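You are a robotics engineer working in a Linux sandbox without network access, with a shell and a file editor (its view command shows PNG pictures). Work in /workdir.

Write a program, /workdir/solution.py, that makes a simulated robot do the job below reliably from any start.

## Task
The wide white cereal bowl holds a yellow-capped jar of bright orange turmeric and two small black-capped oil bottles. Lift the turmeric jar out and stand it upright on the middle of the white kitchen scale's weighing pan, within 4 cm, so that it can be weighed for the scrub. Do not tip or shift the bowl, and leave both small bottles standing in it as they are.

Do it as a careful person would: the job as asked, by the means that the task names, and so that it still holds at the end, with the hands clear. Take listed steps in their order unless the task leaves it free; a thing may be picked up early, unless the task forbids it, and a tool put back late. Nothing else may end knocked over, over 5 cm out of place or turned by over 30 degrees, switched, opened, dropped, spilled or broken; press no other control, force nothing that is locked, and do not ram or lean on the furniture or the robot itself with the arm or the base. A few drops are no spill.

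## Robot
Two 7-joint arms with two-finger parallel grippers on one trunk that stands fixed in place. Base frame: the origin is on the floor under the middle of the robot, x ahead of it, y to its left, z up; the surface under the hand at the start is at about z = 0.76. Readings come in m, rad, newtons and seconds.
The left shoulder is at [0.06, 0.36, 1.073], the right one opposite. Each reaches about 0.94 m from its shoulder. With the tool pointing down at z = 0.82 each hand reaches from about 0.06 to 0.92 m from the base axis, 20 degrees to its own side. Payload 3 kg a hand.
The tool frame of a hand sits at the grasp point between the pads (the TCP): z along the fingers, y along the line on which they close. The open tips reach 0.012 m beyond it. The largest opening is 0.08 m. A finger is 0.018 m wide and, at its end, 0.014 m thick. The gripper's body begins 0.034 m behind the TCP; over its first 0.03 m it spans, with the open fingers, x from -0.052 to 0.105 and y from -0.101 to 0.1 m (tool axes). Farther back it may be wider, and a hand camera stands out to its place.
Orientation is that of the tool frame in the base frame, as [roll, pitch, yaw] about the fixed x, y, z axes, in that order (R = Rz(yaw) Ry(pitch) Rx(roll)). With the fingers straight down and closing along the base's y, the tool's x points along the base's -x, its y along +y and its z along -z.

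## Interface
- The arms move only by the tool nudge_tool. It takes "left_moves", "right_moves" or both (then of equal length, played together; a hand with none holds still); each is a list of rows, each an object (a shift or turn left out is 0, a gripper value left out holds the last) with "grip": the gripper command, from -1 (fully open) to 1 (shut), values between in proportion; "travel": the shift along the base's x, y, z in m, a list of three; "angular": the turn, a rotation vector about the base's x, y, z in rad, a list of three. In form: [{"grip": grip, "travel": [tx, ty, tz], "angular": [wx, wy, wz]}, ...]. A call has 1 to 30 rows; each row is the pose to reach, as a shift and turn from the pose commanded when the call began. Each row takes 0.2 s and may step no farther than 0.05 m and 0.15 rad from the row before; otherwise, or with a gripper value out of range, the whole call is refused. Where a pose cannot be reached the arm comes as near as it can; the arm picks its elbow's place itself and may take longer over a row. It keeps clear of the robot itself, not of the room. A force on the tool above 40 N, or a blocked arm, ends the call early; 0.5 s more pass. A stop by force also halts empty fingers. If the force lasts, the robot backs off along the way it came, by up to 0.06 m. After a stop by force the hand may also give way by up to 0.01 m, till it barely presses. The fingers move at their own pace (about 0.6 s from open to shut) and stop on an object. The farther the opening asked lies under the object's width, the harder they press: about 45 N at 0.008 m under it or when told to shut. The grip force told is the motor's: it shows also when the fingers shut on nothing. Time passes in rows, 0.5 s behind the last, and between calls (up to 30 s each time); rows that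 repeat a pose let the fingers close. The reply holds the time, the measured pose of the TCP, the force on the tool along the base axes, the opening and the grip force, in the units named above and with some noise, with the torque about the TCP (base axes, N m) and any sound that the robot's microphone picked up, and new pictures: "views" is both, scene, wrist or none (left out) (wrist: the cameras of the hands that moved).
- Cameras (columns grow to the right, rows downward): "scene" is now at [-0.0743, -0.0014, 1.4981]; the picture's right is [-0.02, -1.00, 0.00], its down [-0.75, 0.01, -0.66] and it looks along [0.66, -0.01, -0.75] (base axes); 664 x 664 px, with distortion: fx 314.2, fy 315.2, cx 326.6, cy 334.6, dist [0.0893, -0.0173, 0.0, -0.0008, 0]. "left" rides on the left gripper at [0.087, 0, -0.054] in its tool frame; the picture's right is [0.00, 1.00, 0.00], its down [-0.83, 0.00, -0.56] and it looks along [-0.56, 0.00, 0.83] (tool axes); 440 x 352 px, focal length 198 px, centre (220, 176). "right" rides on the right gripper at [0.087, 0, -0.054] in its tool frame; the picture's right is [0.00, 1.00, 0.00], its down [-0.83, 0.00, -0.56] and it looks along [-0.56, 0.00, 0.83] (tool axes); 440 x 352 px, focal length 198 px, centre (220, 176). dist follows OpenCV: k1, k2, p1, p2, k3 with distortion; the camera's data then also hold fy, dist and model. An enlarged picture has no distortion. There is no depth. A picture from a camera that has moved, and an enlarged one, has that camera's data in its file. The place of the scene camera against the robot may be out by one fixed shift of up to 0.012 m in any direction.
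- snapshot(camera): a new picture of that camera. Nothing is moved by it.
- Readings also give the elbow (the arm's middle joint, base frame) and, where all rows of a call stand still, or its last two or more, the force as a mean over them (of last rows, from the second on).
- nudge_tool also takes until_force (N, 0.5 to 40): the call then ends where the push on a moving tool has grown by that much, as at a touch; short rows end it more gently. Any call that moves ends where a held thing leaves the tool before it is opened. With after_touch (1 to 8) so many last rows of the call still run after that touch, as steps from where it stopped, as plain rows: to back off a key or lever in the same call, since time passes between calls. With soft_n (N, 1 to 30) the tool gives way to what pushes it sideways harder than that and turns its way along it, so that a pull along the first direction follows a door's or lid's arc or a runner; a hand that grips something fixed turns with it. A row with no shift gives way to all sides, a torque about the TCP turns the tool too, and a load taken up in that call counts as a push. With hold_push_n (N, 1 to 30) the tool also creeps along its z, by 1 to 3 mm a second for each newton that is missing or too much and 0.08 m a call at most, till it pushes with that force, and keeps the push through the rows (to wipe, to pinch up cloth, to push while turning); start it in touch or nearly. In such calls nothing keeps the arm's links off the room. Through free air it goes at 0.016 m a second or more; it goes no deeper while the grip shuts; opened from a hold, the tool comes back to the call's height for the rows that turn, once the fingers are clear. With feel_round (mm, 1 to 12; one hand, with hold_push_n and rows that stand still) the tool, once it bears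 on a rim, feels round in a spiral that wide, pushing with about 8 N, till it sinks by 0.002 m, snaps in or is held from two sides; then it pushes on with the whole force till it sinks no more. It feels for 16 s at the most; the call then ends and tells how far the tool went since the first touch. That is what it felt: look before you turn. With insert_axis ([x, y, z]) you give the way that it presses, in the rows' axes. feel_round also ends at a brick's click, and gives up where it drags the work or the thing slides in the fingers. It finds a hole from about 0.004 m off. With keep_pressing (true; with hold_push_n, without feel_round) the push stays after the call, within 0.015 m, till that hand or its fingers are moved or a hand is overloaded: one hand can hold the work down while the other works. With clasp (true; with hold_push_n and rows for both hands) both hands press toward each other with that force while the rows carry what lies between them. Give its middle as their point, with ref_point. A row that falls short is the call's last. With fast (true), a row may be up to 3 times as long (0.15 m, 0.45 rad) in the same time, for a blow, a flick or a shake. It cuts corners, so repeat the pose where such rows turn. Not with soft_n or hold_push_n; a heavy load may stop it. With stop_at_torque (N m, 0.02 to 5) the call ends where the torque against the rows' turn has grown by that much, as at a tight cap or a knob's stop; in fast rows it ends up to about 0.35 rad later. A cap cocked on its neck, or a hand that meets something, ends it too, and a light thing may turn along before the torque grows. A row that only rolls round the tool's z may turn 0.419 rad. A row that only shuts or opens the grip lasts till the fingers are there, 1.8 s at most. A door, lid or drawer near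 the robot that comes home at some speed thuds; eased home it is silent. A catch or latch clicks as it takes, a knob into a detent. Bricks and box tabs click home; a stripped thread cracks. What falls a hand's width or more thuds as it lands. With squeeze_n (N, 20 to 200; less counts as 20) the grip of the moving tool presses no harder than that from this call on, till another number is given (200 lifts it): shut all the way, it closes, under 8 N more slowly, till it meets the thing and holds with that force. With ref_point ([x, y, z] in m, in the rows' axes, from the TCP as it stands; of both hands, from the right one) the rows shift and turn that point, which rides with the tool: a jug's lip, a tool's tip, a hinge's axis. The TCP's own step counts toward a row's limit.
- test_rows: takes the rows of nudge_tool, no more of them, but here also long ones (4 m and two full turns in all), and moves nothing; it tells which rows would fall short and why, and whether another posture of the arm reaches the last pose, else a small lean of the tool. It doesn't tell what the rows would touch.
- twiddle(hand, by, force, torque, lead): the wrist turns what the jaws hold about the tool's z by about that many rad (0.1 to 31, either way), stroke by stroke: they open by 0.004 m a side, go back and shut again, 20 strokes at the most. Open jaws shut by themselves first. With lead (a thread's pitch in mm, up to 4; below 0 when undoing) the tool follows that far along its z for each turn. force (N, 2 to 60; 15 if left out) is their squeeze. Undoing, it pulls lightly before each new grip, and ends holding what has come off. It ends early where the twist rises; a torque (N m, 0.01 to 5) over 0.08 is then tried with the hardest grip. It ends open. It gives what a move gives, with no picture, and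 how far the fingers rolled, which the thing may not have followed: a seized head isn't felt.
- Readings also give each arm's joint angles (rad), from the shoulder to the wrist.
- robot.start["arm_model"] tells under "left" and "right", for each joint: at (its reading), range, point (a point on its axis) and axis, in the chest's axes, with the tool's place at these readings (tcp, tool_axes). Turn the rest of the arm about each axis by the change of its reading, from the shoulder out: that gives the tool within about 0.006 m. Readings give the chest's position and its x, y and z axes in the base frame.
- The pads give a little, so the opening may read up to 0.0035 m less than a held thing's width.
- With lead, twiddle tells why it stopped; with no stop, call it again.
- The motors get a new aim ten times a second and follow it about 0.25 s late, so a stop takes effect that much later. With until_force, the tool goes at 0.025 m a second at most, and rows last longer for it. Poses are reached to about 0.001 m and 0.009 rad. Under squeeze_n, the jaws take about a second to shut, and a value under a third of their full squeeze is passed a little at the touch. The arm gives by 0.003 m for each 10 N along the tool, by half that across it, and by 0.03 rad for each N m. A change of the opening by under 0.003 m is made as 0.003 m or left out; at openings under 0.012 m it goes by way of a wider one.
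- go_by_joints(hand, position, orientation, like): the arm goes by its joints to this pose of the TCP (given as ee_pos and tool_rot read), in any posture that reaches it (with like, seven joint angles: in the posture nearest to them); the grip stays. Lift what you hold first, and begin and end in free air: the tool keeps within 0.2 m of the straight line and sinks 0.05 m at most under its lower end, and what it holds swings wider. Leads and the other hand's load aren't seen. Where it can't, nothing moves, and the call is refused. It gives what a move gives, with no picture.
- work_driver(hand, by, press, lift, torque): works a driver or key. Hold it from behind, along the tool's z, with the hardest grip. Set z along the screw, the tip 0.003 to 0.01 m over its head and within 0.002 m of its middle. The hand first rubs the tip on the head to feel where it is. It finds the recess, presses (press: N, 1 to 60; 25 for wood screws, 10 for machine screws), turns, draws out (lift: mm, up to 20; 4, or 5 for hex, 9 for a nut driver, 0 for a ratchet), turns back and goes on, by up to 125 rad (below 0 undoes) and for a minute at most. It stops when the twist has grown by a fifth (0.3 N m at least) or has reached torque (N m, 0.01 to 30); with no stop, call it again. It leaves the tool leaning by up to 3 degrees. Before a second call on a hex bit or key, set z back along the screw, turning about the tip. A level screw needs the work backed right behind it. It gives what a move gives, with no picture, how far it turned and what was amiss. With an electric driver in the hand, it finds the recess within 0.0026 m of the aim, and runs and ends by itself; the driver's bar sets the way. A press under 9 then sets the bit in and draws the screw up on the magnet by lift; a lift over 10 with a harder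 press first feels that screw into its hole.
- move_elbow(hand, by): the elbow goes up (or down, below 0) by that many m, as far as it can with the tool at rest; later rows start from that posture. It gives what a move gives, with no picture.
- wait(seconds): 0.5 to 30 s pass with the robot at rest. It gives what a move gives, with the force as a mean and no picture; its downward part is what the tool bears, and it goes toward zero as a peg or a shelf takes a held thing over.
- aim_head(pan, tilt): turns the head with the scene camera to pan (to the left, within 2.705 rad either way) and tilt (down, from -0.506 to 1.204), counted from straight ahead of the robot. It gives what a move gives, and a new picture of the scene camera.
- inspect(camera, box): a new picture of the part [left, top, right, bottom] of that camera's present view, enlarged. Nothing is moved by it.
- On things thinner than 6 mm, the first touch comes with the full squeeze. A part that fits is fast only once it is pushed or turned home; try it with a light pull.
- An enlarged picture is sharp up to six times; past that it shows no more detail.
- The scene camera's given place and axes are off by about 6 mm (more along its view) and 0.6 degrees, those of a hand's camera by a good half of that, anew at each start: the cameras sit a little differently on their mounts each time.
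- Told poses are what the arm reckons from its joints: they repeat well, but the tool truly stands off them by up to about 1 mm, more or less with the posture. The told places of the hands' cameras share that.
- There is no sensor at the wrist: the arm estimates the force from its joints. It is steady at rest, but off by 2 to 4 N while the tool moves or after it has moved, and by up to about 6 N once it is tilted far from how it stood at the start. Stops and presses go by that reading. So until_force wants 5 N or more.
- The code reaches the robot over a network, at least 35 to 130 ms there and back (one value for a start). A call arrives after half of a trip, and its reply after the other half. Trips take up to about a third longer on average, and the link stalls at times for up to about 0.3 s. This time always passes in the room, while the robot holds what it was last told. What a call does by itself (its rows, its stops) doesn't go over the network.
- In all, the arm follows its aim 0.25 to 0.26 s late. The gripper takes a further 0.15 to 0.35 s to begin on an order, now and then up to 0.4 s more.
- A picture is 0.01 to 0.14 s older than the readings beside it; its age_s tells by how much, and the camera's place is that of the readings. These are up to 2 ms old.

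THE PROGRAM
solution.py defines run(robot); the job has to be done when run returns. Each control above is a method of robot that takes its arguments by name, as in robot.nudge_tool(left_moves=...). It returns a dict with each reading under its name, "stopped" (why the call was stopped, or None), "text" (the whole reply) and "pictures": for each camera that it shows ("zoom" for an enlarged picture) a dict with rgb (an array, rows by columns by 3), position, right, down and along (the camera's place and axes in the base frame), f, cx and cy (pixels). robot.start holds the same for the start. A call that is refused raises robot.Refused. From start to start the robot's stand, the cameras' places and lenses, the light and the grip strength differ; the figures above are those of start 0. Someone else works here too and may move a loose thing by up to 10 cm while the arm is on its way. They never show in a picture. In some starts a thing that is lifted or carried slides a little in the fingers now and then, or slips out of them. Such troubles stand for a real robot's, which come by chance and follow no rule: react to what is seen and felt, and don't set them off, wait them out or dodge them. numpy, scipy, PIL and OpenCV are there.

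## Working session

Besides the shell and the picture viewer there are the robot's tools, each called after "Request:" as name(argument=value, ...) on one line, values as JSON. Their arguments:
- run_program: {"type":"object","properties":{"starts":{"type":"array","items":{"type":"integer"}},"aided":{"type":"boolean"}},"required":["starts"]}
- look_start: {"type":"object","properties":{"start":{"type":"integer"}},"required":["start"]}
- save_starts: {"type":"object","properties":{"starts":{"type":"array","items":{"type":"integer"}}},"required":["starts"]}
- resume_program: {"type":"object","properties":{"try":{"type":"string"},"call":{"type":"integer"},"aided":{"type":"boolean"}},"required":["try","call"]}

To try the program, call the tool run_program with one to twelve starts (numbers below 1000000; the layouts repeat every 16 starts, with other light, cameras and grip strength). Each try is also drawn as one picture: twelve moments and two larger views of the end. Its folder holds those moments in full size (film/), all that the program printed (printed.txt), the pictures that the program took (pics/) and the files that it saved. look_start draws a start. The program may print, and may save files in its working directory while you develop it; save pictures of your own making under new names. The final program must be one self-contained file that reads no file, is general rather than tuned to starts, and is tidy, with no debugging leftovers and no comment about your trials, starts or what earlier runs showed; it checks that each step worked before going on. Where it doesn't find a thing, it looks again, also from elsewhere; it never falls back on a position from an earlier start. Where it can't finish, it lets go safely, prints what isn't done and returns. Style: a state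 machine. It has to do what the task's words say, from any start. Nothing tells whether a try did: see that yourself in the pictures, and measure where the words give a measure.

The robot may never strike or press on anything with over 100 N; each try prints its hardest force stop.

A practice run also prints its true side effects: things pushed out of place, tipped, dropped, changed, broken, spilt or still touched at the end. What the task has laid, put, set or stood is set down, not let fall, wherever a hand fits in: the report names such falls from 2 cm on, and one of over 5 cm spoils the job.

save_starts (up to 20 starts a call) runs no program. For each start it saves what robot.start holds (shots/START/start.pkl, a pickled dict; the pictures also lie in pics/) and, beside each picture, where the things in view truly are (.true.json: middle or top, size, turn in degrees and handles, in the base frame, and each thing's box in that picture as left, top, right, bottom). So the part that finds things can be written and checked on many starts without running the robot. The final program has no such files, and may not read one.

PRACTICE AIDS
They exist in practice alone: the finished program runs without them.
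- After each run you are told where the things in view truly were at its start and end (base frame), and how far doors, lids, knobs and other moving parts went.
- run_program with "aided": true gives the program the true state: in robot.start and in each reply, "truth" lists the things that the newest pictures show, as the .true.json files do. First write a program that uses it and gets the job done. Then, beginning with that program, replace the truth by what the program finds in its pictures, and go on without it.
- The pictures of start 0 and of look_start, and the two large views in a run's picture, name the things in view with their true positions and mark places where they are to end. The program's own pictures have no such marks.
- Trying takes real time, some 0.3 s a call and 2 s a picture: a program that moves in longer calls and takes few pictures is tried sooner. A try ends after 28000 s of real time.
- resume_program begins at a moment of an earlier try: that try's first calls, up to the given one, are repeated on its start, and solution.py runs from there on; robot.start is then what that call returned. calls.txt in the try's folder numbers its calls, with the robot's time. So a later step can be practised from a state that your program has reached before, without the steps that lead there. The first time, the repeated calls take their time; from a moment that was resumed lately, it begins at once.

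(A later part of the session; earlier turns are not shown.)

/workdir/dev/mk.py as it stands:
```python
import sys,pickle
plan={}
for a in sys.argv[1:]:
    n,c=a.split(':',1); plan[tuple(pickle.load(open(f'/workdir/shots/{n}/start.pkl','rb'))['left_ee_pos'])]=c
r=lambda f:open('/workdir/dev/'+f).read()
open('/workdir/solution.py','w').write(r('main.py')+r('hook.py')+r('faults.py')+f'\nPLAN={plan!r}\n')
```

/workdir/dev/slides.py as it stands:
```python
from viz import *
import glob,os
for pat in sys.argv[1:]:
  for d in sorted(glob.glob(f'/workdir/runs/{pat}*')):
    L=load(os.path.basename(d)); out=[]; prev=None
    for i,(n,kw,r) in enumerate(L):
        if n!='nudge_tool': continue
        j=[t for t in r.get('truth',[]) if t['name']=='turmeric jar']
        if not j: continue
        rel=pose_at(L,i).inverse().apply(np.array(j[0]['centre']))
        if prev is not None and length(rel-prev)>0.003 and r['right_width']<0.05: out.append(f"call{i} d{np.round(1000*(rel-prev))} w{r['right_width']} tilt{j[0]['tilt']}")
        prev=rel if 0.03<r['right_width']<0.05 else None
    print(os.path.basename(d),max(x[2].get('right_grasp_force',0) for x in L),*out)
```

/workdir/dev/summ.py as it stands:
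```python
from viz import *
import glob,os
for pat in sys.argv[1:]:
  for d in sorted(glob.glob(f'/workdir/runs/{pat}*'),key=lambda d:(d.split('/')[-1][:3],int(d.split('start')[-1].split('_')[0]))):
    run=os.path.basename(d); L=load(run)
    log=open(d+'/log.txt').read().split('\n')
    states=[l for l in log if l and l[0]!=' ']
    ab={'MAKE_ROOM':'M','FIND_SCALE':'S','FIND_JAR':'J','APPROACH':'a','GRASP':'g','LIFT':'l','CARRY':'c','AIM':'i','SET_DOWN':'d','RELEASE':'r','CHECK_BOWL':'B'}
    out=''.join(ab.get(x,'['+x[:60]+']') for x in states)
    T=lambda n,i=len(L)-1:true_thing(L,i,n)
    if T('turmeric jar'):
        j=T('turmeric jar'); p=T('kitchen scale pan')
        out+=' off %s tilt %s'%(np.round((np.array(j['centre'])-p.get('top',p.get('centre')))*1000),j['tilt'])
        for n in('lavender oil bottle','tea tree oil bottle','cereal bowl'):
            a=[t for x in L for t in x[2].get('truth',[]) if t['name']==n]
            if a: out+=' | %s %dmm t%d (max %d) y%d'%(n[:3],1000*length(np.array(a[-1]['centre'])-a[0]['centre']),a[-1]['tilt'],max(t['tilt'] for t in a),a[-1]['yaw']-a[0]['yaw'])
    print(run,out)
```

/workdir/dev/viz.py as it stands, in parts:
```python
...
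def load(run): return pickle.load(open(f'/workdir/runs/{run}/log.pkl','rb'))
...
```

Request:
run_program(starts=[33,34,35,37,38], aided=true)

```text
start 33: the program ran to its end; ended at 178 s after 104 calls; force stops 0; side effects: turmeric tipped; picture: runs/018_start33/film.png
truly, at the start (base frame, m): turmeric jar middle [0.48, 0.133, 0.82], turned -90.0 degrees; kitchen scale pan top [0.693, -0.125, 0.778], turned -90.0 degrees; cereal bowl middle [0.48, 0.15, 0.794], turned -90.0 degrees; lavender oil bottle middle [0.489, 0.168, 0.809], turned -87.0 degrees; tea tree oil bottle middle [0.458, 0.162, 0.812], turned -95.0 degrees; lid middle [0.481, 0.136, 0.864], turned -90.0 degrees; lid middle [0.489, 0.168, 0.843], turned -87.0 degrees; lid middle [0.458, 0.163, 0.846], turned -95.0 degrees; mixing spatula middle [0.67, 0.175, 0.762], turned -12.0 degrees; large measuring spoon middle [0.715, 0.308, 0.769], turned 20.0 degrees; quilted glass jar middle [0.711, 0.401, 0.811], turned -90.0 degrees; kitchen scale tare button middle [0.589, -0.18, 0.779], slid to -0.0 (shut 0.0, open 0.002); medium measuring spoon middle [0.709, 0.1, 0.766], turned 7.0 degrees; small measuring spoon middle [0.691, 0.051, 0.765], turned -2.0 degrees; kitchen scale middle [0.675, -0.125, 0.769], turned -90.0 degrees; honey bottle middle [0.716, 0.491, 0.788], turned -66.0 degrees
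truly, at the end (base frame, m): turmeric jar middle [0.577, 0.034, 0.782], turned 122.0 degrees; kitchen scale pan top [0.693, -0.125, 0.778], turned -90.0 degrees; cereal bowl middle [0.48, 0.15, 0.794], turned -90.0 degrees; lavender oil bottle middle [0.491, 0.167, 0.809], turned -86.0 degrees; tea tree oil bottle middle [0.461, 0.156, 0.809], turned -102.0 degrees; lid middle [0.462, 0.153, 0.843], turned -102.0 degrees; lid middle [0.491, 0.165, 0.843], turned -86.0 degrees; lid middle [0.615, 0.057, 0.782], turned 122.0 degrees; kitchen scale tare button middle [0.589, -0.18, 0.779], slid to -0.0 (shut 0.0, open 0.002); small measuring spoon middle [0.691, 0.051, 0.765], turned -2.0 degrees; kitchen scale middle [0.675, -0.125, 0.769], turned -90.0 degrees; medium measuring spoon middle [0.709, 0.1, 0.766], turned 7.0 degrees; vanilla cap middle [0.66, 0.695, 0.858], turned -78.0 degrees; mixing spatula middle [0.67, 0.175, 0.762], turned -12.0 degrees; vanilla extract bottle middle [0.66, 0.695, 0.811], turned -78.0 degrees; metal screw band middle [0.685, 0.598, 0.768], turned -60.0 degrees
truly, parts that move: kitchen scale tare button slides from 0 (shut) to 2 (open) mm: -0 at the start, -0 to -0 on the way, -0 at the end
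FAULT drop(job,4,[0.03,-0.15,0.86])
Not done: the jar was not seen standing on the pan's middle: the step CARRY had to be repeated too often

start 34: the program ran to its end; ended at 44 s after 32 calls; force stops 0; side effects: turmeric tipped; picture: runs/018_start34/film.png
truly, at the start (base frame, m): turmeric jar middle [0.53, 0.133, 0.82], turned -90.0 degrees; kitchen scale pan top [0.743, -0.125, 0.778], turned -90.0 degrees; cereal bowl middle [0.53, 0.15, 0.794], turned -90.0 degrees; lavender oil bottle middle [0.539, 0.168, 0.809], turned -87.0 degrees; tea tree oil bottle middle [0.508, 0.162, 0.812], turned -95.0 degrees; lid middle [0.531, 0.136, 0.864], turned -90.0 degrees; lid middle [0.508, 0.163, 0.846], turned -95.0 degrees; lid middle [0.539, 0.168, 0.843], turned -87.0 degrees; kitchen scale tare button middle [0.639, -0.18, 0.779], slid to -0.0 (shut 0.0, open 0.002); kitchen scale middle [0.725, -0.125, 0.769], turned -90.0 degrees; mixing spatula middle [0.72, 0.175, 0.762], turned -12.0 degrees; small measuring spoon middle [0.741, 0.051, 0.765], turned -2.0 degrees; medium measuring spoon middle [0.759, 0.1, 0.766], turned 7.0 degrees; large measuring spoon middle [0.765, 0.308, 0.769], turned 20.0 degrees; quilted glass jar middle [0.761, 0.401, 0.811], turned -90.0 degrees
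truly, at the end (base frame, m): turmeric jar middle [-0.036, -0.513, 0.022], turned -94.0 degrees; kitchen scale pan top [0.743, -0.125, 0.778], turned -90.0 degrees; cereal bowl middle [0.53, 0.15, 0.794], turned -90.0 degrees; lavender oil bottle middle [0.542, 0.166, 0.808], turned -83.0 degrees; tea tree oil bottle middle [0.512, 0.157, 0.808], turned -93.0 degrees; lid middle [0.511, 0.157, 0.843], turned -93.0 degrees; lid middle [0.542, 0.165, 0.843], turned -83.0 degrees; kitchen scale tare button middle [0.639, -0.18, 0.779], slid to -0.0 (shut 0.0, open 0.002); vanilla cap middle [0.71, 0.695, 0.858], turned -78.0 degrees; kitchen scale middle [0.725, -0.125, 0.769], turned -90.0 degrees; vanilla extract bottle middle [0.71, 0.695, 0.811], turned -78.0 degrees; small measuring spoon middle [0.741, 0.051, 0.765], turned -2.0 degrees
truly, parts that move: kitchen scale tare button slides from 0 (shut) to 2 (open) mm: -0 at the start, -0 to -0 on the way, -0 at the end
FAULT drop(job,4,[0.0,-0.22,0.85],[-0.6,0,0])
Not done: the jar was not seen standing on the pan's middle: the jar is nowhere to be seen

start 35: the program ran to its end; ended at 64 s after 44 calls; force stops 0; side effects: lavender oil tipped; tea tree oil tipped; lavender oil was pushed out of place; tea tree oil was pushed out of place; picture: runs/018_start35/film.png
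truly, at the start (base frame, m): turmeric jar middle [0.53, 0.083, 0.82], turned -90.0 degrees; kitchen scale pan top [0.743, -0.175, 0.778], turned -90.0 degrees; cereal bowl middle [0.53, 0.1, 0.794], turned -90.0 degrees; lavender oil bottle middle [0.539, 0.118, 0.809], turned -87.0 degrees; tea tree oil bottle middle [0.508, 0.112, 0.812], turned -95.0 degrees; kitchen scale tare button middle [0.639, -0.23, 0.779], slid to -0.0 (shut 0.0, open 0.002); lid middle [0.531, 0.086, 0.864], turned -90.0 degrees; lid middle [0.539, 0.118, 0.843], turned -87.0 degrees; lid middle [0.508, 0.113, 0.846], turned -95.0 degrees; kitchen scale middle [0.725, -0.175, 0.769], turned -90.0 degrees; quilted glass jar middle [0.761, 0.351, 0.811], turned -90.0 degrees; mixing spatula middle [0.72, 0.125, 0.762], turned -12.0 degrees; large measuring spoon middle [0.765, 0.258, 0.769], turned 20.0 degrees; small measuring spoon middle [0.741, 0.001, 0.765], turned -2.0 degrees; honey bottle middle [0.766, 0.441, 0.788], turned -66.0 degrees; medium measuring spoon middle [0.759, 0.05, 0.766], turned 7.0 degrees
truly, at the end (base frame, m): turmeric jar middle [0.743, -0.174, 0.828], turned -99.0 degrees; kitchen scale pan top [0.743, -0.175, 0.778], turned -90.0 degrees; cereal bowl middle [0.53, 0.1, 0.794], turned -90.0 degrees; lavender oil bottle middle [0.531, 0.139, 0.806], turned -95.0 degrees; tea tree oil bottle middle [0.502, 0.128, 0.806], turned -88.0 degrees; lid middle [0.493, 0.148, 0.834], turned -88.0 degrees; lid middle [0.522, 0.159, 0.833], turned -95.0 degrees; mixing spatula middle [0.72, 0.125, 0.762], turned -12.0 degrees; vanilla cap middle [0.71, 0.645, 0.858], turned -78.0 degrees; medium measuring spoon middle [0.759, 0.05, 0.766], turned 7.0 degrees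; large measuring spoon middle [0.765, 0.258, 0.769], turned 20.0 degrees; quilted glass jar middle [0.761, 0.351, 0.811], turned -90.0 degrees; small measuring spoon middle [0.741, 0.001, 0.765], turned -2.0 degrees; vanilla extract bottle middle [0.71, 0.645, 0.811], turned -78.0 degrees
truly, parts that move: kitchen scale tare button slides from 0 (shut) to 2 (open) mm: -0 at the start, -0 to -0 on the way, -0 at the end
FAULT drop(job,4,[0.05,-0.15,0.85],[0,-0.6,0])
Not done: the bottles were not both seen standing in the bowl

start 37: the program ran to its end; ended at 36 s after 24 calls; force stops 0; side effects: turmeric tipped; picture: runs/018_start37/film.png
truly, at the start (base frame, m): turmeric jar middle [0.53, 0.133, 0.82], turned -90.0 degrees; kitchen scale pan top [0.743, -0.125, 0.778], turned -90.0 degrees; cereal bowl middle [0.53, 0.15, 0.794], turned -90.0 degrees; lavender oil bottle middle [0.539, 0.168, 0.809], turned -87.0 degrees; tea tree oil bottle middle [0.508, 0.162, 0.812], turned -95.0 degrees; lid middle [0.531, 0.136, 0.864], turned -90.0 degrees; lid middle [0.539, 0.168, 0.843], turned -87.0 degrees; lid middle [0.508, 0.163, 0.846], turned -95.0 degrees; kitchen scale tare button middle [0.639, -0.18, 0.779], slid to -0.0 (shut 0.0, open 0.002); kitchen scale middle [0.725, -0.125, 0.769], turned -90.0 degrees; quilted glass jar middle [0.761, 0.401, 0.811], turned -90.0 degrees; mixing spatula middle [0.72, 0.175, 0.762], turned -12.0 degrees; large measuring spoon middle [0.765, 0.308, 0.769], turned 20.0 degrees; honey bottle middle [0.766, 0.491, 0.788], turned -66.0 degrees; medium measuring spoon middle [0.759, 0.1, 0.766], turned 7.0 degrees; small measuring spoon middle [0.741, 0.051, 0.765], turned -2.0 degrees
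truly, at the end (base frame, m): turmeric jar middle [0.52, 0.003, 0.782], turned -82.0 degrees; kitchen scale pan top [0.743, -0.125, 0.778], turned -90.0 degrees; cereal bowl middle [0.53, 0.15, 0.794], turned -90.0 degrees; lavender oil bottle middle [0.54, 0.167, 0.809], turned -86.0 degrees; tea tree oil bottle middle [0.511, 0.156, 0.808], turned -99.0 degrees; lid middle [0.511, 0.155, 0.843], turned -99.0 degrees; lid middle [0.54, 0.165, 0.843], turned -86.0 degrees; lid middle [0.564, 0.01, 0.782], turned -82.0 degrees; small measuring spoon middle [0.741, 0.051, 0.765], turned -2.0 degrees; mixing spatula middle [0.72, 0.175, 0.762], turned -12.0 degrees; medium measuring spoon middle [0.759, 0.1, 0.766], turned 7.0 degrees; kitchen scale tare button middle [0.639, -0.18, 0.779], slid to -0.0 (shut 0.0, open 0.002); kitchen scale middle [0.725, -0.125, 0.769], turned -90.0 degrees; vanilla cap middle [0.71, 0.695, 0.858], turned -78.0 degrees; large measuring spoon middle [0.765, 0.308, 0.769], turned 20.0 degrees; vanilla extract bottle middle [0.71, 0.695, 0.811], turned -78.0 degrees
truly, parts that move: kitchen scale tare button slides from 0 (shut) to 2 (open) mm: -0 at the start, -0 to -0 on the way, -0 at the end
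FAULT drop(job,4,[-0.02,-0.15,0.85],[0,0.6,0])
Not done: the jar was not seen standing on the pan's middle: there is no room for the fingers round the jar

start 38: the program ran to its end; ended at 176 s after 103 calls; force stops 0; side effects: turmeric tipped; turmeric was dropped, not set down; picture: runs/018_start38/film.png
truly, at the start (base frame, m): turmeric jar middle [0.53, 0.083, 0.82], turned -90.0 degrees; kitchen scale pan top [0.743, -0.175, 0.778], turned -90.0 degrees; cereal bowl middle [0.53, 0.1, 0.794], turned -90.0 degrees; lavender oil bottle middle [0.539, 0.118, 0.809], turned -87.0 degrees; tea tree oil bottle middle [0.508, 0.112, 0.812], turned -95.0 degrees; lid middle [0.531, 0.086, 0.864], turned -90.0 degrees; lid middle [0.508, 0.113, 0.846], turned -95.0 degrees; lid middle [0.539, 0.118, 0.843], turned -87.0 degrees; kitchen scale tare button middle [0.639, -0.23, 0.779], slid to -0.0 (shut 0.0, open 0.002); mixing spatula middle [0.72, 0.125, 0.762], turned -12.0 degrees; quilted glass jar middle [0.761, 0.351, 0.811], turned -90.0 degrees; large measuring spoon middle [0.765, 0.258, 0.769], turned 20.0 degrees; kitchen scale middle [0.725, -0.175, 0.769], turned -90.0 degrees; medium measuring spoon middle [0.759, 0.05, 0.766], turned 7.0 degrees; honey bottle middle [0.766, 0.441, 0.788], turned -66.0 degrees; small measuring spoon middle [0.741, 0.001, 0.765], turned -2.0 degrees
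truly, at the end (base frame, m): turmeric jar middle [0.756, -0.034, 0.782], turned 28.0 degrees; kitchen scale pan top [0.743, -0.175, 0.778], turned -90.0 degrees; cereal bowl middle [0.53, 0.1, 0.794], turned -90.0 degrees; lavender oil bottle middle [0.54, 0.117, 0.808], turned -85.0 degrees; tea tree oil bottle middle [0.511, 0.106, 0.808], turned -94.0 degrees; lid middle [0.51, 0.106, 0.843], turned -94.0 degrees; lid middle [0.54, 0.116, 0.843], turned -85.0 degrees; kitchen scale tare button middle [0.639, -0.23, 0.779], slid to -0.0 (shut 0.0, open 0.002); lid middle [0.776, -0.073, 0.782], turned 28.0 degrees; kitchen scale middle [0.725, -0.175, 0.769], turned -90.0 degrees; small measuring spoon middle [0.761, 0.045, 0.765], turned 19.0 degrees; medium measuring spoon middle [0.761, 0.069, 0.766], turned 24.0 degrees; mixing spatula middle [0.72, 0.125, 0.762], turned -12.0 degrees; vanilla cap middle [0.71, 0.645, 0.858], turned -78.0 degrees; vanilla extract bottle middle [0.71, 0.645, 0.811], turned -78.0 degrees
truly, parts that move: kitchen scale tare button slides from 0 (shut) to 2 (open) mm: -0 at the start, -0 to -0 on the way, -0 at the end
FAULT drop(job,4,[0.2,-0.24,0.865],[0.5,0.3,0])
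Not done: the jar was not seen standing on the pan's middle: the step CARRY had to be repeated too often
```

```bash
cd /workdir/dev && python summ.py 018; python slides.py 018
```

```text
018_start33 MSJaglJJaglcScidciScidciScidciScidciScidciScidciSr[END ["the jar was not seen standing on the pan's middle: the] off [-116.  159.    4.] tilt 90 | lav 2mm t3 (max 3) y1 | tea 7mm t5 (max 5) y-7 | cer 0mm t0 (max 0) y0
018_start34 MSJaglJ[END ["the jar was not seen standing on the pan's middle: the] off [-779. -388. -756.] tilt 90 | lav 3mm t1 (max 3) y4 | tea 7mm t0 (max 3) y2 | cer 0mm t0 (max 0) y0
018_start35 MSJaglJJaglcidrJB[END ['the bottles were not both seen standing in the bowl']] off [ 0.  1. 50.] tilt 0 | lav 22mm t40 (max 40) y-8 | tea 18mm t38 (max 38) y7 | cer 0mm t0 (max 0) y0
018_start37 MSJaglJJa[END ["the jar was not seen standing on the pan's middle: the] off [-223.  128.    4.] tilt 90 | lav 1mm t3 (max 3) y1 | tea 7mm t2 (max 2) y-4 | cer 0mm t0 (max 0) y0
018_start38 MSJaglJJaglciScidciScidciScidciScidciScidciScidciSr[END ["the jar was not seen standing on the pan's middle: the] off [ 13. 141.   4.] tilt 90 | lav 1mm t2 (max 4) y2 | tea 7mm t1 (max 3) y1 | cer 0mm t0 (max 0) y0
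018_start33 39.3
018_start34 31.3 call13 d[-13.  -3.  36.] w0.0317 tilt8 call15 d[-35.  44.  -3.] w0.0 tilt90
018_start35 31.4 call13 d[-30.  -2.  61.] w0.0319 tilt24 call14 d[-125.   24.   -0.] w0.0 tilt24
018_start37 39.4
018_start38 38.6
```

```bash
cd /workdir; for s in 34 35; do grep -v snapshot runs/018_start$s/log.txt | cut -c1-220 | sed -n 11,36p; echo; done; cd dev; python - <<'EOF'
from viz import *
for s in (34,35):
    L=load(f'018_start{s}'); print(L[13][2]['stopped']); print(np.array([r['travel'] for r in L[13][1]['right_moves']])[:10].T); print(L[13][2]['right_contact_force'])
print(np.array([r['travel'] for r in L[11][1]['right_moves']]).T)
EOF
```

```text
GRASP
   8 15.8 [0.5311, 0.1335, 0.8442] 0.066 0.2  
   10 17.8 [0.5311, 0.1337, 0.8441] 0.0413 31.1  
    held [-0.002  0.    -0.019] [-0.037 -0.021 -0.999] pan [ 0.743 -0.124  0.778]
LIFT
   11 19.2 [0.5316, 0.1307, 0.8659] 0.0413 31.2  
      true jar [0.531 0.131 0.842] tilt 3 rel [-0.001  0.    -0.024]
      MOVED tea tree oil bottle [ 0.002 -0.002 -0.001] yaw -97.0 tilt 3
    held [-0.004 -0.001 -0.017] [-0.044 -0.042 -0.998] pan [ 0.743 -0.124  0.778]
   13 21.6 [0.5354, 0.1115, 0.9463] 0.0317 30.8  
      true jar [0.535 0.125 0.886] tilt 8 rel [-0.     0.013 -0.06 ]
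      MOVED lavender oil bottle [ 0.003 -0.002 -0.001] yaw -83.0 tilt 1
      MOVED tea tree oil bottle [ 0.002 -0.003 -0.003] yaw -93.0 tilt 0
   14 23.3 [0.531, -0.0728, 0.9464] 0.0317 31.3  
      true jar [ 0.53  -0.06   0.886] tilt 8 rel [-0.001  0.013 -0.06 ]
   15 24.9 [0.5316, -0.0726, 0.8503] 0.0 16.0 stopped in row 5 (right hand): the held thing left the tool; the comma 
      true jar [ 0.48  -0.075  0.782] tilt 90 rel [-0.052 -0.002 -0.068]
   16 26.1 [0.5316, -0.0727, 0.85] 0.055 0.0  
      true jar [ 0.342 -0.1    0.779] tilt 92 rel [-0.19  -0.027 -0.071]
   17 27.1 [0.5316, -0.0727, 0.85] 0.055 0.1  ['heard: thud, thud, thud']
      true jar [ 0.124 -0.372  0.022] tilt 90 rel [-0.408 -0.299 -0.828]
   18 28.3 [0.5313, -0.0729, 0.8904] 0.055 0.0  
      true jar [-0.036 -0.513  0.022] tilt 90 rel [-0.567 -0.44  -0.868]
FIND_JAR
   19 29.3 [0.5313, -0.073, 0.8903] 0.0799 0.1  
   20 31.1 [0.5108, 0.0073, 0.9857] 0.0799 0.0  

GRASP
   8 15.0 [0.5313, 0.0849, 0.8441] 0.066 0.0  
   10 16.8 [0.5313, 0.085, 0.8441] 0.0418 31.4  
    held [-0.001  0.001 -0.018] [-0.036 -0.022 -0.999] pan [ 0.743 -0.172  0.778]
LIFT
   11 18.2 [0.532, 0.0813, 0.8662] 0.0418 30.7  
      true jar [0.532 0.08  0.842] tilt 3 rel [ 0.    -0.001 -0.024]
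      MOVED tea tree oil bottle [ 0.002 -0.003 -0.002] yaw -98.0 tilt 4
    held [-0.003 -0.001 -0.017] [-0.043 -0.039 -0.998] pan [ 0.743 -0.172  0.778]
   13 19.9 [0.5346, 0.0673, 0.9051] 0.0319 0.0 stopped in row 5 (right hand): the held thing left the tool; the comma 
      true jar [0.531 0.096 0.82 ] tilt 24 rel [-0.004  0.029 -0.085]
      MOVED lavender oil bottle [-0.008  0.021 -0.003] yaw -95.0 tilt 40
      MOVED tea tree oil bottle [-0.008  0.019 -0.003] yaw -88.0 tilt 38
   14 21.3 [0.5806, -0.0513, 0.9048] 0.0 21.0  
   15 22.9 [0.5814, -0.052, 0.8509] 0.0 21.4  
   16 24.3 [0.581, -0.0517, 0.8503] 0.0546 0.1  
   17 25.2 [0.5811, -0.0517, 0.8504] 0.0546 0.0  
   18 26.4 [0.5804, -0.052, 0.89] 0.0546 0.0  
FIND_JAR
   19 27.6 [0.5804, -0.0519, 0.89] 0.0797 0.1  
   20 30.0 [0.5524, 0.0185, 0.9857] 0.0797 0.0  
    jar [0.523 0.122 0.844] [-0.103  0.446  0.889] bowl [0.531 0.098 0.828] [0.508 0.112 0.854] [0.539 0.116 0.854]
FIND_JAR
   22 32.1 [0.4877, 0.1823, 0.9843] 0.0797 0.0  
    jar [0.526 0.113 0.862] [-0.088  0.347  0.934] bowl [0.528 0.099 0.828] [0.496 0.144 0.854] [0.523 0.144 0.854]
APPROACH

None
[[ 0.001  0.001  0.002  0.003  0.003  0.004  0.004  0.004]
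 [-0.004 -0.007 -0.011 -0.013 -0.016 -0.017 -0.019 -0.019]
 [ 0.005  0.01   0.015  0.028  0.04   0.052  0.063  0.08 ]]
[-1.6, -1.9, -3.4]
stopped in row 5 (right hand): the held thing left the tool; the commanded pose is now the measured one
[[ 0.001  0.001  0.002  0.002  0.003  0.003  0.004  0.004]
 [-0.003 -0.007 -0.01  -0.012 -0.015 -0.016 -0.018 -0.018]
 [ 0.005  0.01   0.015  0.027  0.04   0.051  0.063  0.08 ]]
[-2.0, 0.0, -2.0]
[[ 0.     0.001  0.001  0.001]
 [-0.002 -0.003 -0.003 -0.003]
 [ 0.003  0.009  0.016  0.022]]
```

```bash
cd /workdir; A='cycles(job,[(2.5,3),(3,35)],6)'; B='cycles(job,[(2.5,3),(3,48)],6)'; C='cycles(job,[(2,3),(2,15),(0.5,25),(0.5,42)],6)'
sed -i 's/^RISE = .*/RISE = ((0.003, 0.048, 0.06), (0.019, 0.062, 0.08), (0.022, 0.085, 0.12))/' dev/main.py
python dev/mk.py "46:$A" "47:$A" "48:$A" "49:$B" "50:$B" "51:$B" "52:$C" "53:$C" "54:$C" && python -c "import solution"
```

```text
(no output)
```

Request:
run_program(starts=[46,47,48,49,50,51,52,53,54], aided=true)

```text
start 46: the program ran to its end; ended at 230 s after 171 calls; force stops 0; side effects: tea tree oil tipped; tea tree oil was pushed out of place; picture: runs/019_start46/film.png
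truly, at the start (base frame, m): turmeric jar middle [0.53, 0.133, 0.82], turned -90.0 degrees; kitchen scale pan top [0.743, -0.125, 0.778], turned -90.0 degrees; cereal bowl middle [0.53, 0.15, 0.794], turned -90.0 degrees; lavender oil bottle middle [0.539, 0.168, 0.809], turned -87.0 degrees; tea tree oil bottle middle [0.508, 0.162, 0.812], turned -95.0 degrees; lid middle [0.539, 0.168, 0.843], turned -87.0 degrees; lid middle [0.531, 0.136, 0.864], turned -90.0 degrees; lid middle [0.508, 0.163, 0.846], turned -95.0 degrees; quilted glass jar middle [0.761, 0.401, 0.811], turned -90.0 degrees; mixing spatula middle [0.72, 0.175, 0.762], turned -12.0 degrees; large measuring spoon middle [0.765, 0.308, 0.769], turned 20.0 degrees; kitchen scale tare button middle [0.639, -0.18, 0.779], slid to -0.0 (shut 0.0, open 0.002); honey bottle middle [0.766, 0.491, 0.788], turned -66.0 degrees; medium measuring spoon middle [0.759, 0.1, 0.766], turned 7.0 degrees; small measuring spoon middle [0.741, 0.051, 0.765], turned -2.0 degrees; kitchen scale middle [0.725, -0.125, 0.769], turned -90.0 degrees
truly, at the end (base frame, m): turmeric jar middle [0.744, -0.128, 0.828], turned -99.0 degrees; kitchen scale pan top [0.743, -0.125, 0.778], turned -90.0 degrees; cereal bowl middle [0.53, 0.15, 0.794], turned -90.0 degrees; lavender oil bottle middle [0.541, 0.165, 0.809], turned -89.0 degrees; tea tree oil bottle middle [0.501, 0.178, 0.806], turned -104.0 degrees; lid middle [0.539, 0.161, 0.843], turned -89.0 degrees; lid middle [0.491, 0.197, 0.834], turned -104.0 degrees; mixing spatula middle [0.72, 0.175, 0.762], turned -12.0 degrees; vanilla cap middle [0.71, 0.695, 0.858], turned -78.0 degrees; medium measuring spoon middle [0.759, 0.1, 0.766], turned 7.0 degrees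; large measuring spoon middle [0.765, 0.308, 0.769], turned 20.0 degrees; quilted glass jar middle [0.761, 0.401, 0.811], turned -90.0 degrees; small measuring spoon middle [0.741, 0.051, 0.765], turned -2.0 degrees; vanilla extract bottle middle [0.71, 0.695, 0.811], turned -78.0 degrees
truly, parts that move: kitchen scale tare button slides from 0 (shut) to 2 (open) mm: -0 at the start, -0 to -0 on the way, -0 at the end
FAULT cycles(job,[(2.5,3),(3,35)],6)
Not done: the bottles were not both seen standing in the bowl

start 47: the program ran to its end; ended at 131 s after 98 calls; force stops 0; side effects: tea tree oil tipped; tea tree oil was pushed out of place; picture: runs/019_start47/film.png
truly, at the start (base frame, m): turmeric jar middle [0.53, 0.133, 0.82], turned -90.0 degrees; kitchen scale pan top [0.743, -0.125, 0.778], turned -90.0 degrees; cereal bowl middle [0.53, 0.15, 0.794], turned -90.0 degrees; lavender oil bottle middle [0.539, 0.168, 0.809], turned -87.0 degrees; tea tree oil bottle middle [0.508, 0.162, 0.812], turned -95.0 degrees; lid middle [0.531, 0.136, 0.864], turned -90.0 degrees; lid middle [0.508, 0.163, 0.846], turned -95.0 degrees; lid middle [0.539, 0.168, 0.843], turned -87.0 degrees; kitchen scale tare button middle [0.639, -0.18, 0.779], slid to -0.0 (shut 0.0, open 0.002); mixing spatula middle [0.72, 0.175, 0.762], turned -12.0 degrees; kitchen scale middle [0.725, -0.125, 0.769], turned -90.0 degrees; small measuring spoon middle [0.741, 0.051, 0.765], turned -2.0 degrees; medium measuring spoon middle [0.759, 0.1, 0.766], turned 7.0 degrees; large measuring spoon middle [0.765, 0.308, 0.769], turned 20.0 degrees
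truly, at the end (base frame, m): turmeric jar middle [0.742, -0.129, 0.828], turned -95.0 degrees; kitchen scale pan top [0.743, -0.125, 0.778], turned -90.0 degrees; cereal bowl middle [0.53, 0.15, 0.794], turned -90.0 degrees; lavender oil bottle middle [0.54, 0.167, 0.808], turned -91.0 degrees; tea tree oil bottle middle [0.505, 0.179, 0.806], turned -95.0 degrees; lid middle [0.54, 0.167, 0.842], turned -91.0 degrees; lid middle [0.5, 0.201, 0.832], turned -95.0 degrees; mixing spatula middle [0.72, 0.175, 0.762], turned -12.0 degrees; medium measuring spoon middle [0.759, 0.1, 0.766], turned 7.0 degrees; large measuring spoon middle [0.765, 0.308, 0.769], turned 20.0 degrees; small measuring spoon middle [0.741, 0.051, 0.765], turned -2.0 degrees; quilted glass jar middle [0.761, 0.401, 0.811], turned -90.0 degrees; vanilla extract bottle middle [0.71, 0.695, 0.811], turned -78.0 degrees
truly, parts that move: kitchen scale tare button slides from 0 (shut) to 2 (open) mm: -0 at the start, -0 to -0 on the way, -0 at the end
FAULT cycles(job,[(2.5,3),(3,35)],6)
Not done: the bottles were not both seen standing in the bowl

start 48: the program ran to its end; ended at 214 s after 161 calls; force stops 0; side effects: tea tree oil tipped; tea tree oil was pushed out of place; picture: runs/019_start48/film.png
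truly, at the start (base frame, m): turmeric jar middle [0.53, 0.084, 0.82], turned -90.0 degrees; kitchen scale pan top [0.743, -0.175, 0.778], turned -90.0 degrees; cereal bowl middle [0.53, 0.1, 0.794], turned -90.0 degrees; lavender oil bottle middle [0.539, 0.119, 0.809], turned -87.0 degrees; tea tree oil bottle middle [0.508, 0.113, 0.812], turned -95.0 degrees; lid middle [0.531, 0.086, 0.864], turned -90.0 degrees; lid middle [0.539, 0.118, 0.843], turned -87.0 degrees; lid middle [0.508, 0.113, 0.846], turned -95.0 degrees; kitchen scale tare button middle [0.639, -0.23, 0.779], slid to -0.0 (shut 0.0, open 0.002); mixing spatula middle [0.72, 0.125, 0.762], turned -12.0 degrees; medium measuring spoon middle [0.759, 0.05, 0.766], turned 7.0 degrees; large measuring spoon middle [0.765, 0.258, 0.769], turned 20.0 degrees; small measuring spoon middle [0.741, 0.001, 0.765], turned -2.0 degrees; quilted glass jar middle [0.761, 0.351, 0.811], turned -90.0 degrees; kitchen scale middle [0.725, -0.175, 0.769], turned -90.0 degrees; honey bottle middle [0.766, 0.441, 0.788], turned -66.0 degrees
truly, at the end (base frame, m): turmeric jar middle [0.74, -0.177, 0.828], turned -105.0 degrees; kitchen scale pan top [0.743, -0.175, 0.778], turned -90.0 degrees; cereal bowl middle [0.53, 0.1, 0.794], turned -90.0 degrees; lavender oil bottle middle [0.542, 0.116, 0.808], turned -91.0 degrees; tea tree oil bottle middle [0.504, 0.13, 0.806], turned -97.0 degrees; lid middle [0.542, 0.116, 0.843], turned -91.0 degrees; lid middle [0.497, 0.15, 0.833], turned -97.0 degrees; mixing spatula middle [0.72, 0.125, 0.762], turned -12.0 degrees; vanilla cap middle [0.71, 0.645, 0.858], turned -78.0 degrees; medium measuring spoon middle [0.759, 0.05, 0.766], turned 7.0 degrees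; large measuring spoon middle [0.765, 0.258, 0.769], turned 20.0 degrees; quilted glass jar middle [0.761, 0.351, 0.811], turned -90.0 degrees; small measuring spoon middle [0.741, 0.001, 0.765], turned -2.0 degrees; vanilla extract bottle middle [0.71, 0.645, 0.811], turned -78.0 degrees
truly, parts that move: kitchen scale tare button slides from 0 (shut) to 2 (open) mm: -0 at the start, -0 to -0 on the way, -0 at the end
FAULT cycles(job,[(2.5,3),(3,35)],6)
Not done: the bottles were not both seen standing in the bowl

start 49: the program ran to its end; ended at 30 s after 22 calls; force stops 0; side effects: tea tree oil tipped; turmeric tipped; tea tree oil was pushed out of place; picture: runs/019_start49/film.png
truly, at the start (base frame, m): turmeric jar middle [0.48, 0.133, 0.82], turned -90.0 degrees; kitchen scale pan top [0.693, -0.125, 0.778], turned -90.0 degrees; cereal bowl middle [0.48, 0.15, 0.794], turned -90.0 degrees; lavender oil bottle middle [0.489, 0.168, 0.809], turned -87.0 degrees; tea tree oil bottle middle [0.458, 0.162, 0.812], turned -95.0 degrees; lid middle [0.489, 0.168, 0.843], turned -87.0 degrees; lid middle [0.481, 0.136, 0.864], turned -90.0 degrees; lid middle [0.458, 0.163, 0.846], turned -95.0 degrees; quilted glass jar middle [0.711, 0.401, 0.811], turned -90.0 degrees; mixing spatula middle [0.67, 0.175, 0.762], turned -12.0 degrees; large measuring spoon middle [0.715, 0.308, 0.769], turned 20.0 degrees; kitchen scale tare button middle [0.589, -0.18, 0.779], slid to -0.0 (shut 0.0, open 0.002); honey bottle middle [0.716, 0.491, 0.788], turned -66.0 degrees; medium measuring spoon middle [0.709, 0.1, 0.766], turned 7.0 degrees; kitchen scale middle [0.675, -0.125, 0.769], turned -90.0 degrees; small measuring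 spoon middle [0.691, 0.051, 0.765], turned -2.0 degrees
truly, at the end (base frame, m): turmeric jar middle [0.454, 0.136, 0.814], turned -104.0 degrees; kitchen scale pan top [0.693, -0.125, 0.778], turned -90.0 degrees; cereal bowl middle [0.48, 0.15, 0.794], turned -90.0 degrees; lavender oil bottle middle [0.493, 0.164, 0.808], turned -89.0 degrees; tea tree oil bottle middle [0.451, 0.179, 0.807], turned -103.0 degrees; lid middle [0.422, 0.146, 0.843], turned -104.0 degrees; lid middle [0.442, 0.197, 0.834], turned -103.0 degrees; lid middle [0.493, 0.164, 0.842], turned -89.0 degrees; vanilla cap middle [0.66, 0.695, 0.858], turned -78.0 degrees; vanilla extract bottle middle [0.66, 0.695, 0.811], turned -78.0 degrees; mixing spatula middle [0.67, 0.175, 0.762], turned -12.0 degrees; metal screw band middle [0.685, 0.598, 0.768], turned -60.0 degrees; honey bottle middle [0.716, 0.491, 0.788], turned -66.0 degrees; flat metal lid middle [0.685, 0.598, 0.761], turned -76.0 degrees
truly, parts that move: kitchen scale tare button slides from 0 (shut) to 2 (open) mm: -0 at the start, -0 to -0 on the way, -0 at the end
FAULT cycles(job,[(2.5,3),(3,48)],6)
Not done: the jar was not seen standing on the pan's middle: there is no room for the fingers round the jar

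start 50: the program ran to its end; ended at 60 s after 41 calls; force stops 0; side effects: lavender oil tipped; tea tree oil tipped; lavender oil was pushed out of place; tea tree oil was pushed out of place; picture: runs/019_start50/film.png
truly, at the start (base frame, m): turmeric jar middle [0.53, 0.133, 0.82], turned -90.0 degrees; kitchen scale pan top [0.743, -0.125, 0.778], turned -90.0 degrees; cereal bowl middle [0.53, 0.15, 0.794], turned -90.0 degrees; lavender oil bottle middle [0.539, 0.168, 0.809], turned -87.0 degrees; tea tree oil bottle middle [0.508, 0.162, 0.812], turned -95.0 degrees; lid middle [0.531, 0.136, 0.864], turned -90.0 degrees; lid middle [0.508, 0.163, 0.846], turned -95.0 degrees; lid middle [0.539, 0.168, 0.843], turned -87.0 degrees; kitchen scale tare button middle [0.639, -0.18, 0.779], slid to -0.0 (shut 0.0, open 0.002); mixing spatula middle [0.72, 0.175, 0.762], turned -12.0 degrees; kitchen scale middle [0.725, -0.125, 0.769], turned -90.0 degrees; medium measuring spoon middle [0.759, 0.1, 0.766], turned 7.0 degrees; small measuring spoon middle [0.741, 0.051, 0.765], turned -2.0 degrees; large measuring spoon middle [0.765, 0.308, 0.769], turned 20.0 degrees; quilted glass jar middle [0.761, 0.401, 0.811], turned -90.0 degrees
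truly, at the end (base frame, m): turmeric jar middle [0.742, -0.129, 0.828], turned -90.0 degrees; kitchen scale pan top [0.743, -0.125, 0.778], turned -90.0 degrees; cereal bowl middle [0.53, 0.15, 0.794], turned -90.0 degrees; lavender oil bottle middle [0.534, 0.189, 0.806], turned -89.0 degrees; tea tree oil bottle middle [0.505, 0.18, 0.806], turned -88.0 degrees; lid middle [0.499, 0.2, 0.833], turned -88.0 degrees; lid middle [0.527, 0.209, 0.833], turned -89.0 degrees; mixing spatula middle [0.72, 0.175, 0.762], turned -12.0 degrees; medium measuring spoon middle [0.759, 0.1, 0.766], turned 7.0 degrees; large measuring spoon middle [0.765, 0.308, 0.769], turned 20.0 degrees; small measuring spoon middle [0.741, 0.051, 0.765], turned -2.0 degrees; quilted glass jar middle [0.761, 0.401, 0.811], turned -90.0 degrees; vanilla extract bottle middle [0.71, 0.695, 0.811], turned -78.0 degrees
truly, parts that move: kitchen scale tare button slides from 0 (shut) to 2 (open) mm: -0 at the start, -0 to -0 on the way, -0 at the end
FAULT cycles(job,[(2.5,3),(3,48)],6)
Not done: the bottles were not both seen standing in the bowl

start 51: the program ran to its end; ended at 120 s after 86 calls; force stops 0; side effects: lavender oil tipped; tea tree oil tipped; turmeric tipped; lavender oil was pushed out of place; tea tree oil was pushed out of place; turmeric was dropped, not set down; picture: runs/019_start51/film.png
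truly, at the start (base frame, m): turmeric jar middle [0.53, 0.083, 0.82], turned -90.0 degrees; kitchen scale pan top [0.743, -0.175, 0.778], turned -90.0 degrees; cereal bowl middle [0.53, 0.1, 0.794], turned -90.0 degrees; lavender oil bottle middle [0.539, 0.118, 0.809], turned -87.0 degrees; tea tree oil bottle middle [0.508, 0.112, 0.812], turned -95.0 degrees; lid middle [0.531, 0.086, 0.864], turned -90.0 degrees; lid middle [0.539, 0.118, 0.843], turned -87.0 degrees; lid middle [0.508, 0.113, 0.846], turned -95.0 degrees; kitchen scale tare button middle [0.639, -0.23, 0.779], slid to -0.0 (shut 0.0, open 0.002); mixing spatula middle [0.72, 0.125, 0.762], turned -12.0 degrees; large measuring spoon middle [0.765, 0.258, 0.769], turned 20.0 degrees; quilted glass jar middle [0.761, 0.351, 0.811], turned -90.0 degrees; medium measuring spoon middle [0.759, 0.05, 0.766], turned 7.0 degrees; small measuring spoon middle [0.741, 0.001, 0.765], turned -2.0 degrees; kitchen scale middle [0.725, -0.175, 0.769], turned -90.0 degrees; honey bottle middle [0.766, 0.441, 0.788], turned -66.0 degrees
truly, at the end (base frame, m): turmeric jar middle [0.523, 0.088, 0.817], turned -169.0 degrees; kitchen scale pan top [0.743, -0.175, 0.778], turned -90.0 degrees; cereal bowl middle [0.531, 0.095, 0.794], turned -95.0 degrees; lavender oil bottle middle [0.543, 0.106, 0.791], turned -14.0 degrees; tea tree oil bottle middle [0.502, 0.123, 0.807], turned -93.0 degrees; lid middle [0.491, 0.141, 0.834], turned -93.0 degrees; lid middle [0.527, 0.125, 0.841], turned -169.0 degrees; lid middle [0.534, 0.138, 0.798], turned -14.0 degrees; mixing spatula middle [0.72, 0.125, 0.762], turned -12.0 degrees; quilted glass jar middle [0.761, 0.351, 0.811], turned -90.0 degrees;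 large measuring spoon middle [0.765, 0.258, 0.769], turned 20.0 degrees; medium measuring spoon middle [0.759, 0.05, 0.766], turned 7.0 degrees; small measuring spoon middle [0.741, 0.001, 0.765], turned -2.0 degrees; vanilla extract bottle middle [0.71, 0.645, 0.811], turned -78.0 degrees
truly, parts that move: kitchen scale tare button slides from 0 (shut) to 2 (open) mm: -0 at the start, -0 to -0 on the way, -0 at the end
FAULT cycles(job,[(2.5,3),(3,48)],6)
Not done: the jar was not seen standing on the pan's middle: there is no room for the fingers round the jar

start 52: the program ran to its end; ended at 62 s after 41 calls; force stops 0; side effects: tea tree oil tipped; tea tree oil was pushed out of place; picture: runs/019_start52/film.png
truly, at the start (base frame, m): turmeric jar middle [0.48, 0.133, 0.82], turned -90.0 degrees; kitchen scale pan top [0.693, -0.125, 0.778], turned -90.0 degrees; cereal bowl middle [0.48, 0.15, 0.794], turned -90.0 degrees; lavender oil bottle middle [0.489, 0.168, 0.809], turned -87.0 degrees; tea tree oil bottle middle [0.458, 0.162, 0.812], turned -95.0 degrees; lid middle [0.481, 0.136, 0.864], turned -90.0 degrees; lid middle [0.489, 0.168, 0.843], turned -87.0 degrees; lid middle [0.458, 0.163, 0.846], turned -95.0 degrees; kitchen scale tare button middle [0.589, -0.18, 0.779], slid to -0.0 (shut 0.0, open 0.002); kitchen scale middle [0.675, -0.125, 0.769], turned -90.0 degrees; mixing spatula middle [0.67, 0.175, 0.762], turned -12.0 degrees; large measuring spoon middle [0.715, 0.308, 0.769], turned 20.0 degrees; quilted glass jar middle [0.711, 0.401, 0.811], turned -90.0 degrees; medium measuring spoon middle [0.709, 0.1, 0.766], turned 7.0 degrees; small measuring spoon middle [0.691, 0.051, 0.765],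 turned -2.0 degrees; honey bottle middle [0.716, 0.491, 0.788], turned -66.0 degrees
truly, at the end (base frame, m): turmeric jar middle [0.694, -0.128, 0.828], turned -111.0 degrees; kitchen scale pan top [0.693, -0.125, 0.778], turned -90.0 degrees; cereal bowl middle [0.48, 0.15, 0.794], turned -90.0 degrees; lavender oil bottle middle [0.492, 0.166, 0.808], turned -93.0 degrees; tea tree oil bottle middle [0.458, 0.182, 0.806], turned -97.0 degrees; lid middle [0.492, 0.166, 0.842], turned -93.0 degrees; lid middle [0.455, 0.204, 0.832], turned -97.0 degrees; mixing spatula middle [0.67, 0.175, 0.762], turned -12.0 degrees; medium measuring spoon middle [0.709, 0.1, 0.766], turned 7.0 degrees; vanilla extract bottle middle [0.66, 0.695, 0.811], turned -78.0 degrees; small measuring spoon middle [0.691, 0.051, 0.765], turned -2.0 degrees; large measuring spoon middle [0.715, 0.308, 0.769], turned 20.0 degrees; quilted glass jar middle [0.711, 0.401, 0.811], turned -90.0 degrees; metal screw band middle [0.685, 0.598, 0.768], turned -60.0 degrees; honey bottle middle [0.716, 0.491, 0.788], turned -66.0 degrees; flat metal lid middle [0.685, 0.598, 0.761], turned -76.0 degrees
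truly, parts that move: kitchen scale tare button slides from 0 (shut) to 2 (open) mm: -0 at the start, -0 to -0 on the way, -0 at the end
FAULT cycles(job,[(2,3),(2,15),(0.5,25),(0.5,42)],6)
Done: the turmeric jar stands on the middle of the scale's pan.

start 53: the program ran to its end; ended at 65 s after 44 calls; force stops 0; side effects: lavender oil tipped; lavender oil was pushed out of place; picture: runs/019_start53/film.png
truly, at the start (base frame, m): turmeric jar middle [0.53, 0.134, 0.82], turned -90.0 degrees; kitchen scale pan top [0.743, -0.125, 0.778], turned -90.0 degrees; cereal bowl middle [0.53, 0.15, 0.794], turned -90.0 degrees; lavender oil bottle middle [0.539, 0.169, 0.809], turned -87.0 degrees; tea tree oil bottle middle [0.508, 0.163, 0.812], turned -95.0 degrees; lid middle [0.531, 0.136, 0.864], turned -90.0 degrees; lid middle [0.539, 0.168, 0.843], turned -87.0 degrees; lid middle [0.508, 0.163, 0.846], turned -95.0 degrees; mixing spatula middle [0.72, 0.175, 0.762], turned -12.0 degrees; medium measuring spoon middle [0.759, 0.1, 0.766], turned 7.0 degrees; kitchen scale tare button middle [0.639, -0.18, 0.779], slid to -0.0 (shut 0.0, open 0.002); large measuring spoon middle [0.765, 0.308, 0.769], turned 20.0 degrees; small measuring spoon middle [0.741, 0.051, 0.765], turned -2.0 degrees; quilted glass jar middle [0.761, 0.401, 0.811], turned -90.0 degrees; kitchen scale middle [0.725, -0.125, 0.769], turned -90.0 degrees; honey bottle middle [0.766, 0.491, 0.788], turned -66.0 degrees
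truly, at the end (base frame, m): turmeric jar middle [0.744, -0.131, 0.828], turned -115.0 degrees; kitchen scale pan top [0.743, -0.125, 0.778], turned -90.0 degrees; cereal bowl middle [0.53, 0.15, 0.794], turned -90.0 degrees; lavender oil bottle middle [0.533, 0.187, 0.806], turned -86.0 degrees; tea tree oil bottle middle [0.512, 0.159, 0.808], turned -88.0 degrees; lid middle [0.512, 0.159, 0.843], turned -88.0 degrees; lid middle [0.523, 0.208, 0.832], turned -86.0 degrees; mixing spatula middle [0.72, 0.175, 0.762], turned -12.0 degrees; vanilla cap middle [0.71, 0.695, 0.858], turned -78.0 degrees; medium measuring spoon middle [0.759, 0.1, 0.766], turned 7.0 degrees; large measuring spoon middle [0.765, 0.308, 0.769], turned 20.0 degrees; small measuring spoon middle [0.741, 0.051, 0.765], turned -2.0 degrees; quilted glass jar middle [0.761, 0.401, 0.811], turned -90.0 degrees; vanilla extract bottle middle [0.71, 0.695, 0.811], turned -78.0 degrees
truly, parts that move: kitchen scale tare button slides from 0 (shut) to 2 (open) mm: -0 at the start, -0 to -0 on the way, -0 at the end
FAULT cycles(job,[(2,3),(2,15),(0.5,25),(0.5,42)],6)
Done: the turmeric jar stands on the middle of the scale's pan.

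start 54: the program ran to its end; ended at 118 s after 91 calls; force stops 0; side effects: tea tree oil tipped; tea tree oil was pushed out of place; picture: runs/019_start54/film.png
truly, at the start (base frame, m): turmeric jar middle [0.53, 0.083, 0.82], turned -90.0 degrees; kitchen scale pan top [0.743, -0.175, 0.778], turned -90.0 degrees; cereal bowl middle [0.53, 0.1, 0.794], turned -90.0 degrees; lavender oil bottle middle [0.539, 0.118, 0.809], turned -87.0 degrees; tea tree oil bottle middle [0.508, 0.112, 0.812], turned -95.0 degrees; lid middle [0.531, 0.086, 0.864], turned -90.0 degrees; lid middle [0.508, 0.113, 0.846], turned -95.0 degrees; lid middle [0.539, 0.118, 0.843], turned -87.0 degrees; mixing spatula middle [0.72, 0.125, 0.762], turned -12.0 degrees; kitchen scale tare button middle [0.639, -0.23, 0.779], slid to -0.0 (shut 0.0, open 0.002); large measuring spoon middle [0.765, 0.258, 0.769], turned 20.0 degrees; quilted glass jar middle [0.761, 0.351, 0.811], turned -90.0 degrees; medium measuring spoon middle [0.759, 0.05, 0.766], turned 7.0 degrees; small measuring spoon middle [0.741, 0.001, 0.765], turned -2.0 degrees; kitchen scale middle [0.725, -0.175, 0.769], turned -90.0 degrees; honey bottle middle [0.766, 0.441, 0.788], turned -66.0 degrees
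truly, at the end (base frame, m): turmeric jar middle [0.743, -0.177, 0.828], turned -95.0 degrees; kitchen scale pan top [0.743, -0.175, 0.778], turned -90.0 degrees; cereal bowl middle [0.53, 0.1, 0.794], turned -90.0 degrees; lavender oil bottle middle [0.543, 0.115, 0.808], turned -86.0 degrees; tea tree oil bottle middle [0.51, 0.133, 0.806], turned -103.0 degrees; lid middle [0.543, 0.115, 0.842], turned -86.0 degrees; lid middle [0.509, 0.155, 0.832], turned -103.0 degrees; mixing spatula middle [0.72, 0.125, 0.762], turned -12.0 degrees; vanilla cap middle [0.71, 0.645, 0.858], turned -78.0 degrees; medium measuring spoon middle [0.759, 0.05, 0.766], turned 7.0 degrees; large measuring spoon middle [0.765, 0.258, 0.769], turned 20.0 degrees; quilted glass jar middle [0.761, 0.351, 0.811], turned -90.0 degrees; small measuring spoon middle [0.741, 0.001, 0.765], turned -2.0 degrees; vanilla extract bottle middle [0.71, 0.645, 0.811], turned -78.0 degrees
truly, parts that move: kitchen scale tare button slides from 0 (shut) to 2 (open) mm: -0 at the start, -0 to -0 on the way, -0 at the end
FAULT cycles(job,[(2,3),(2,15),(0.5,25),(0.5,42)],6)
Done: the turmeric jar stands on the middle of the scale's pan.
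```

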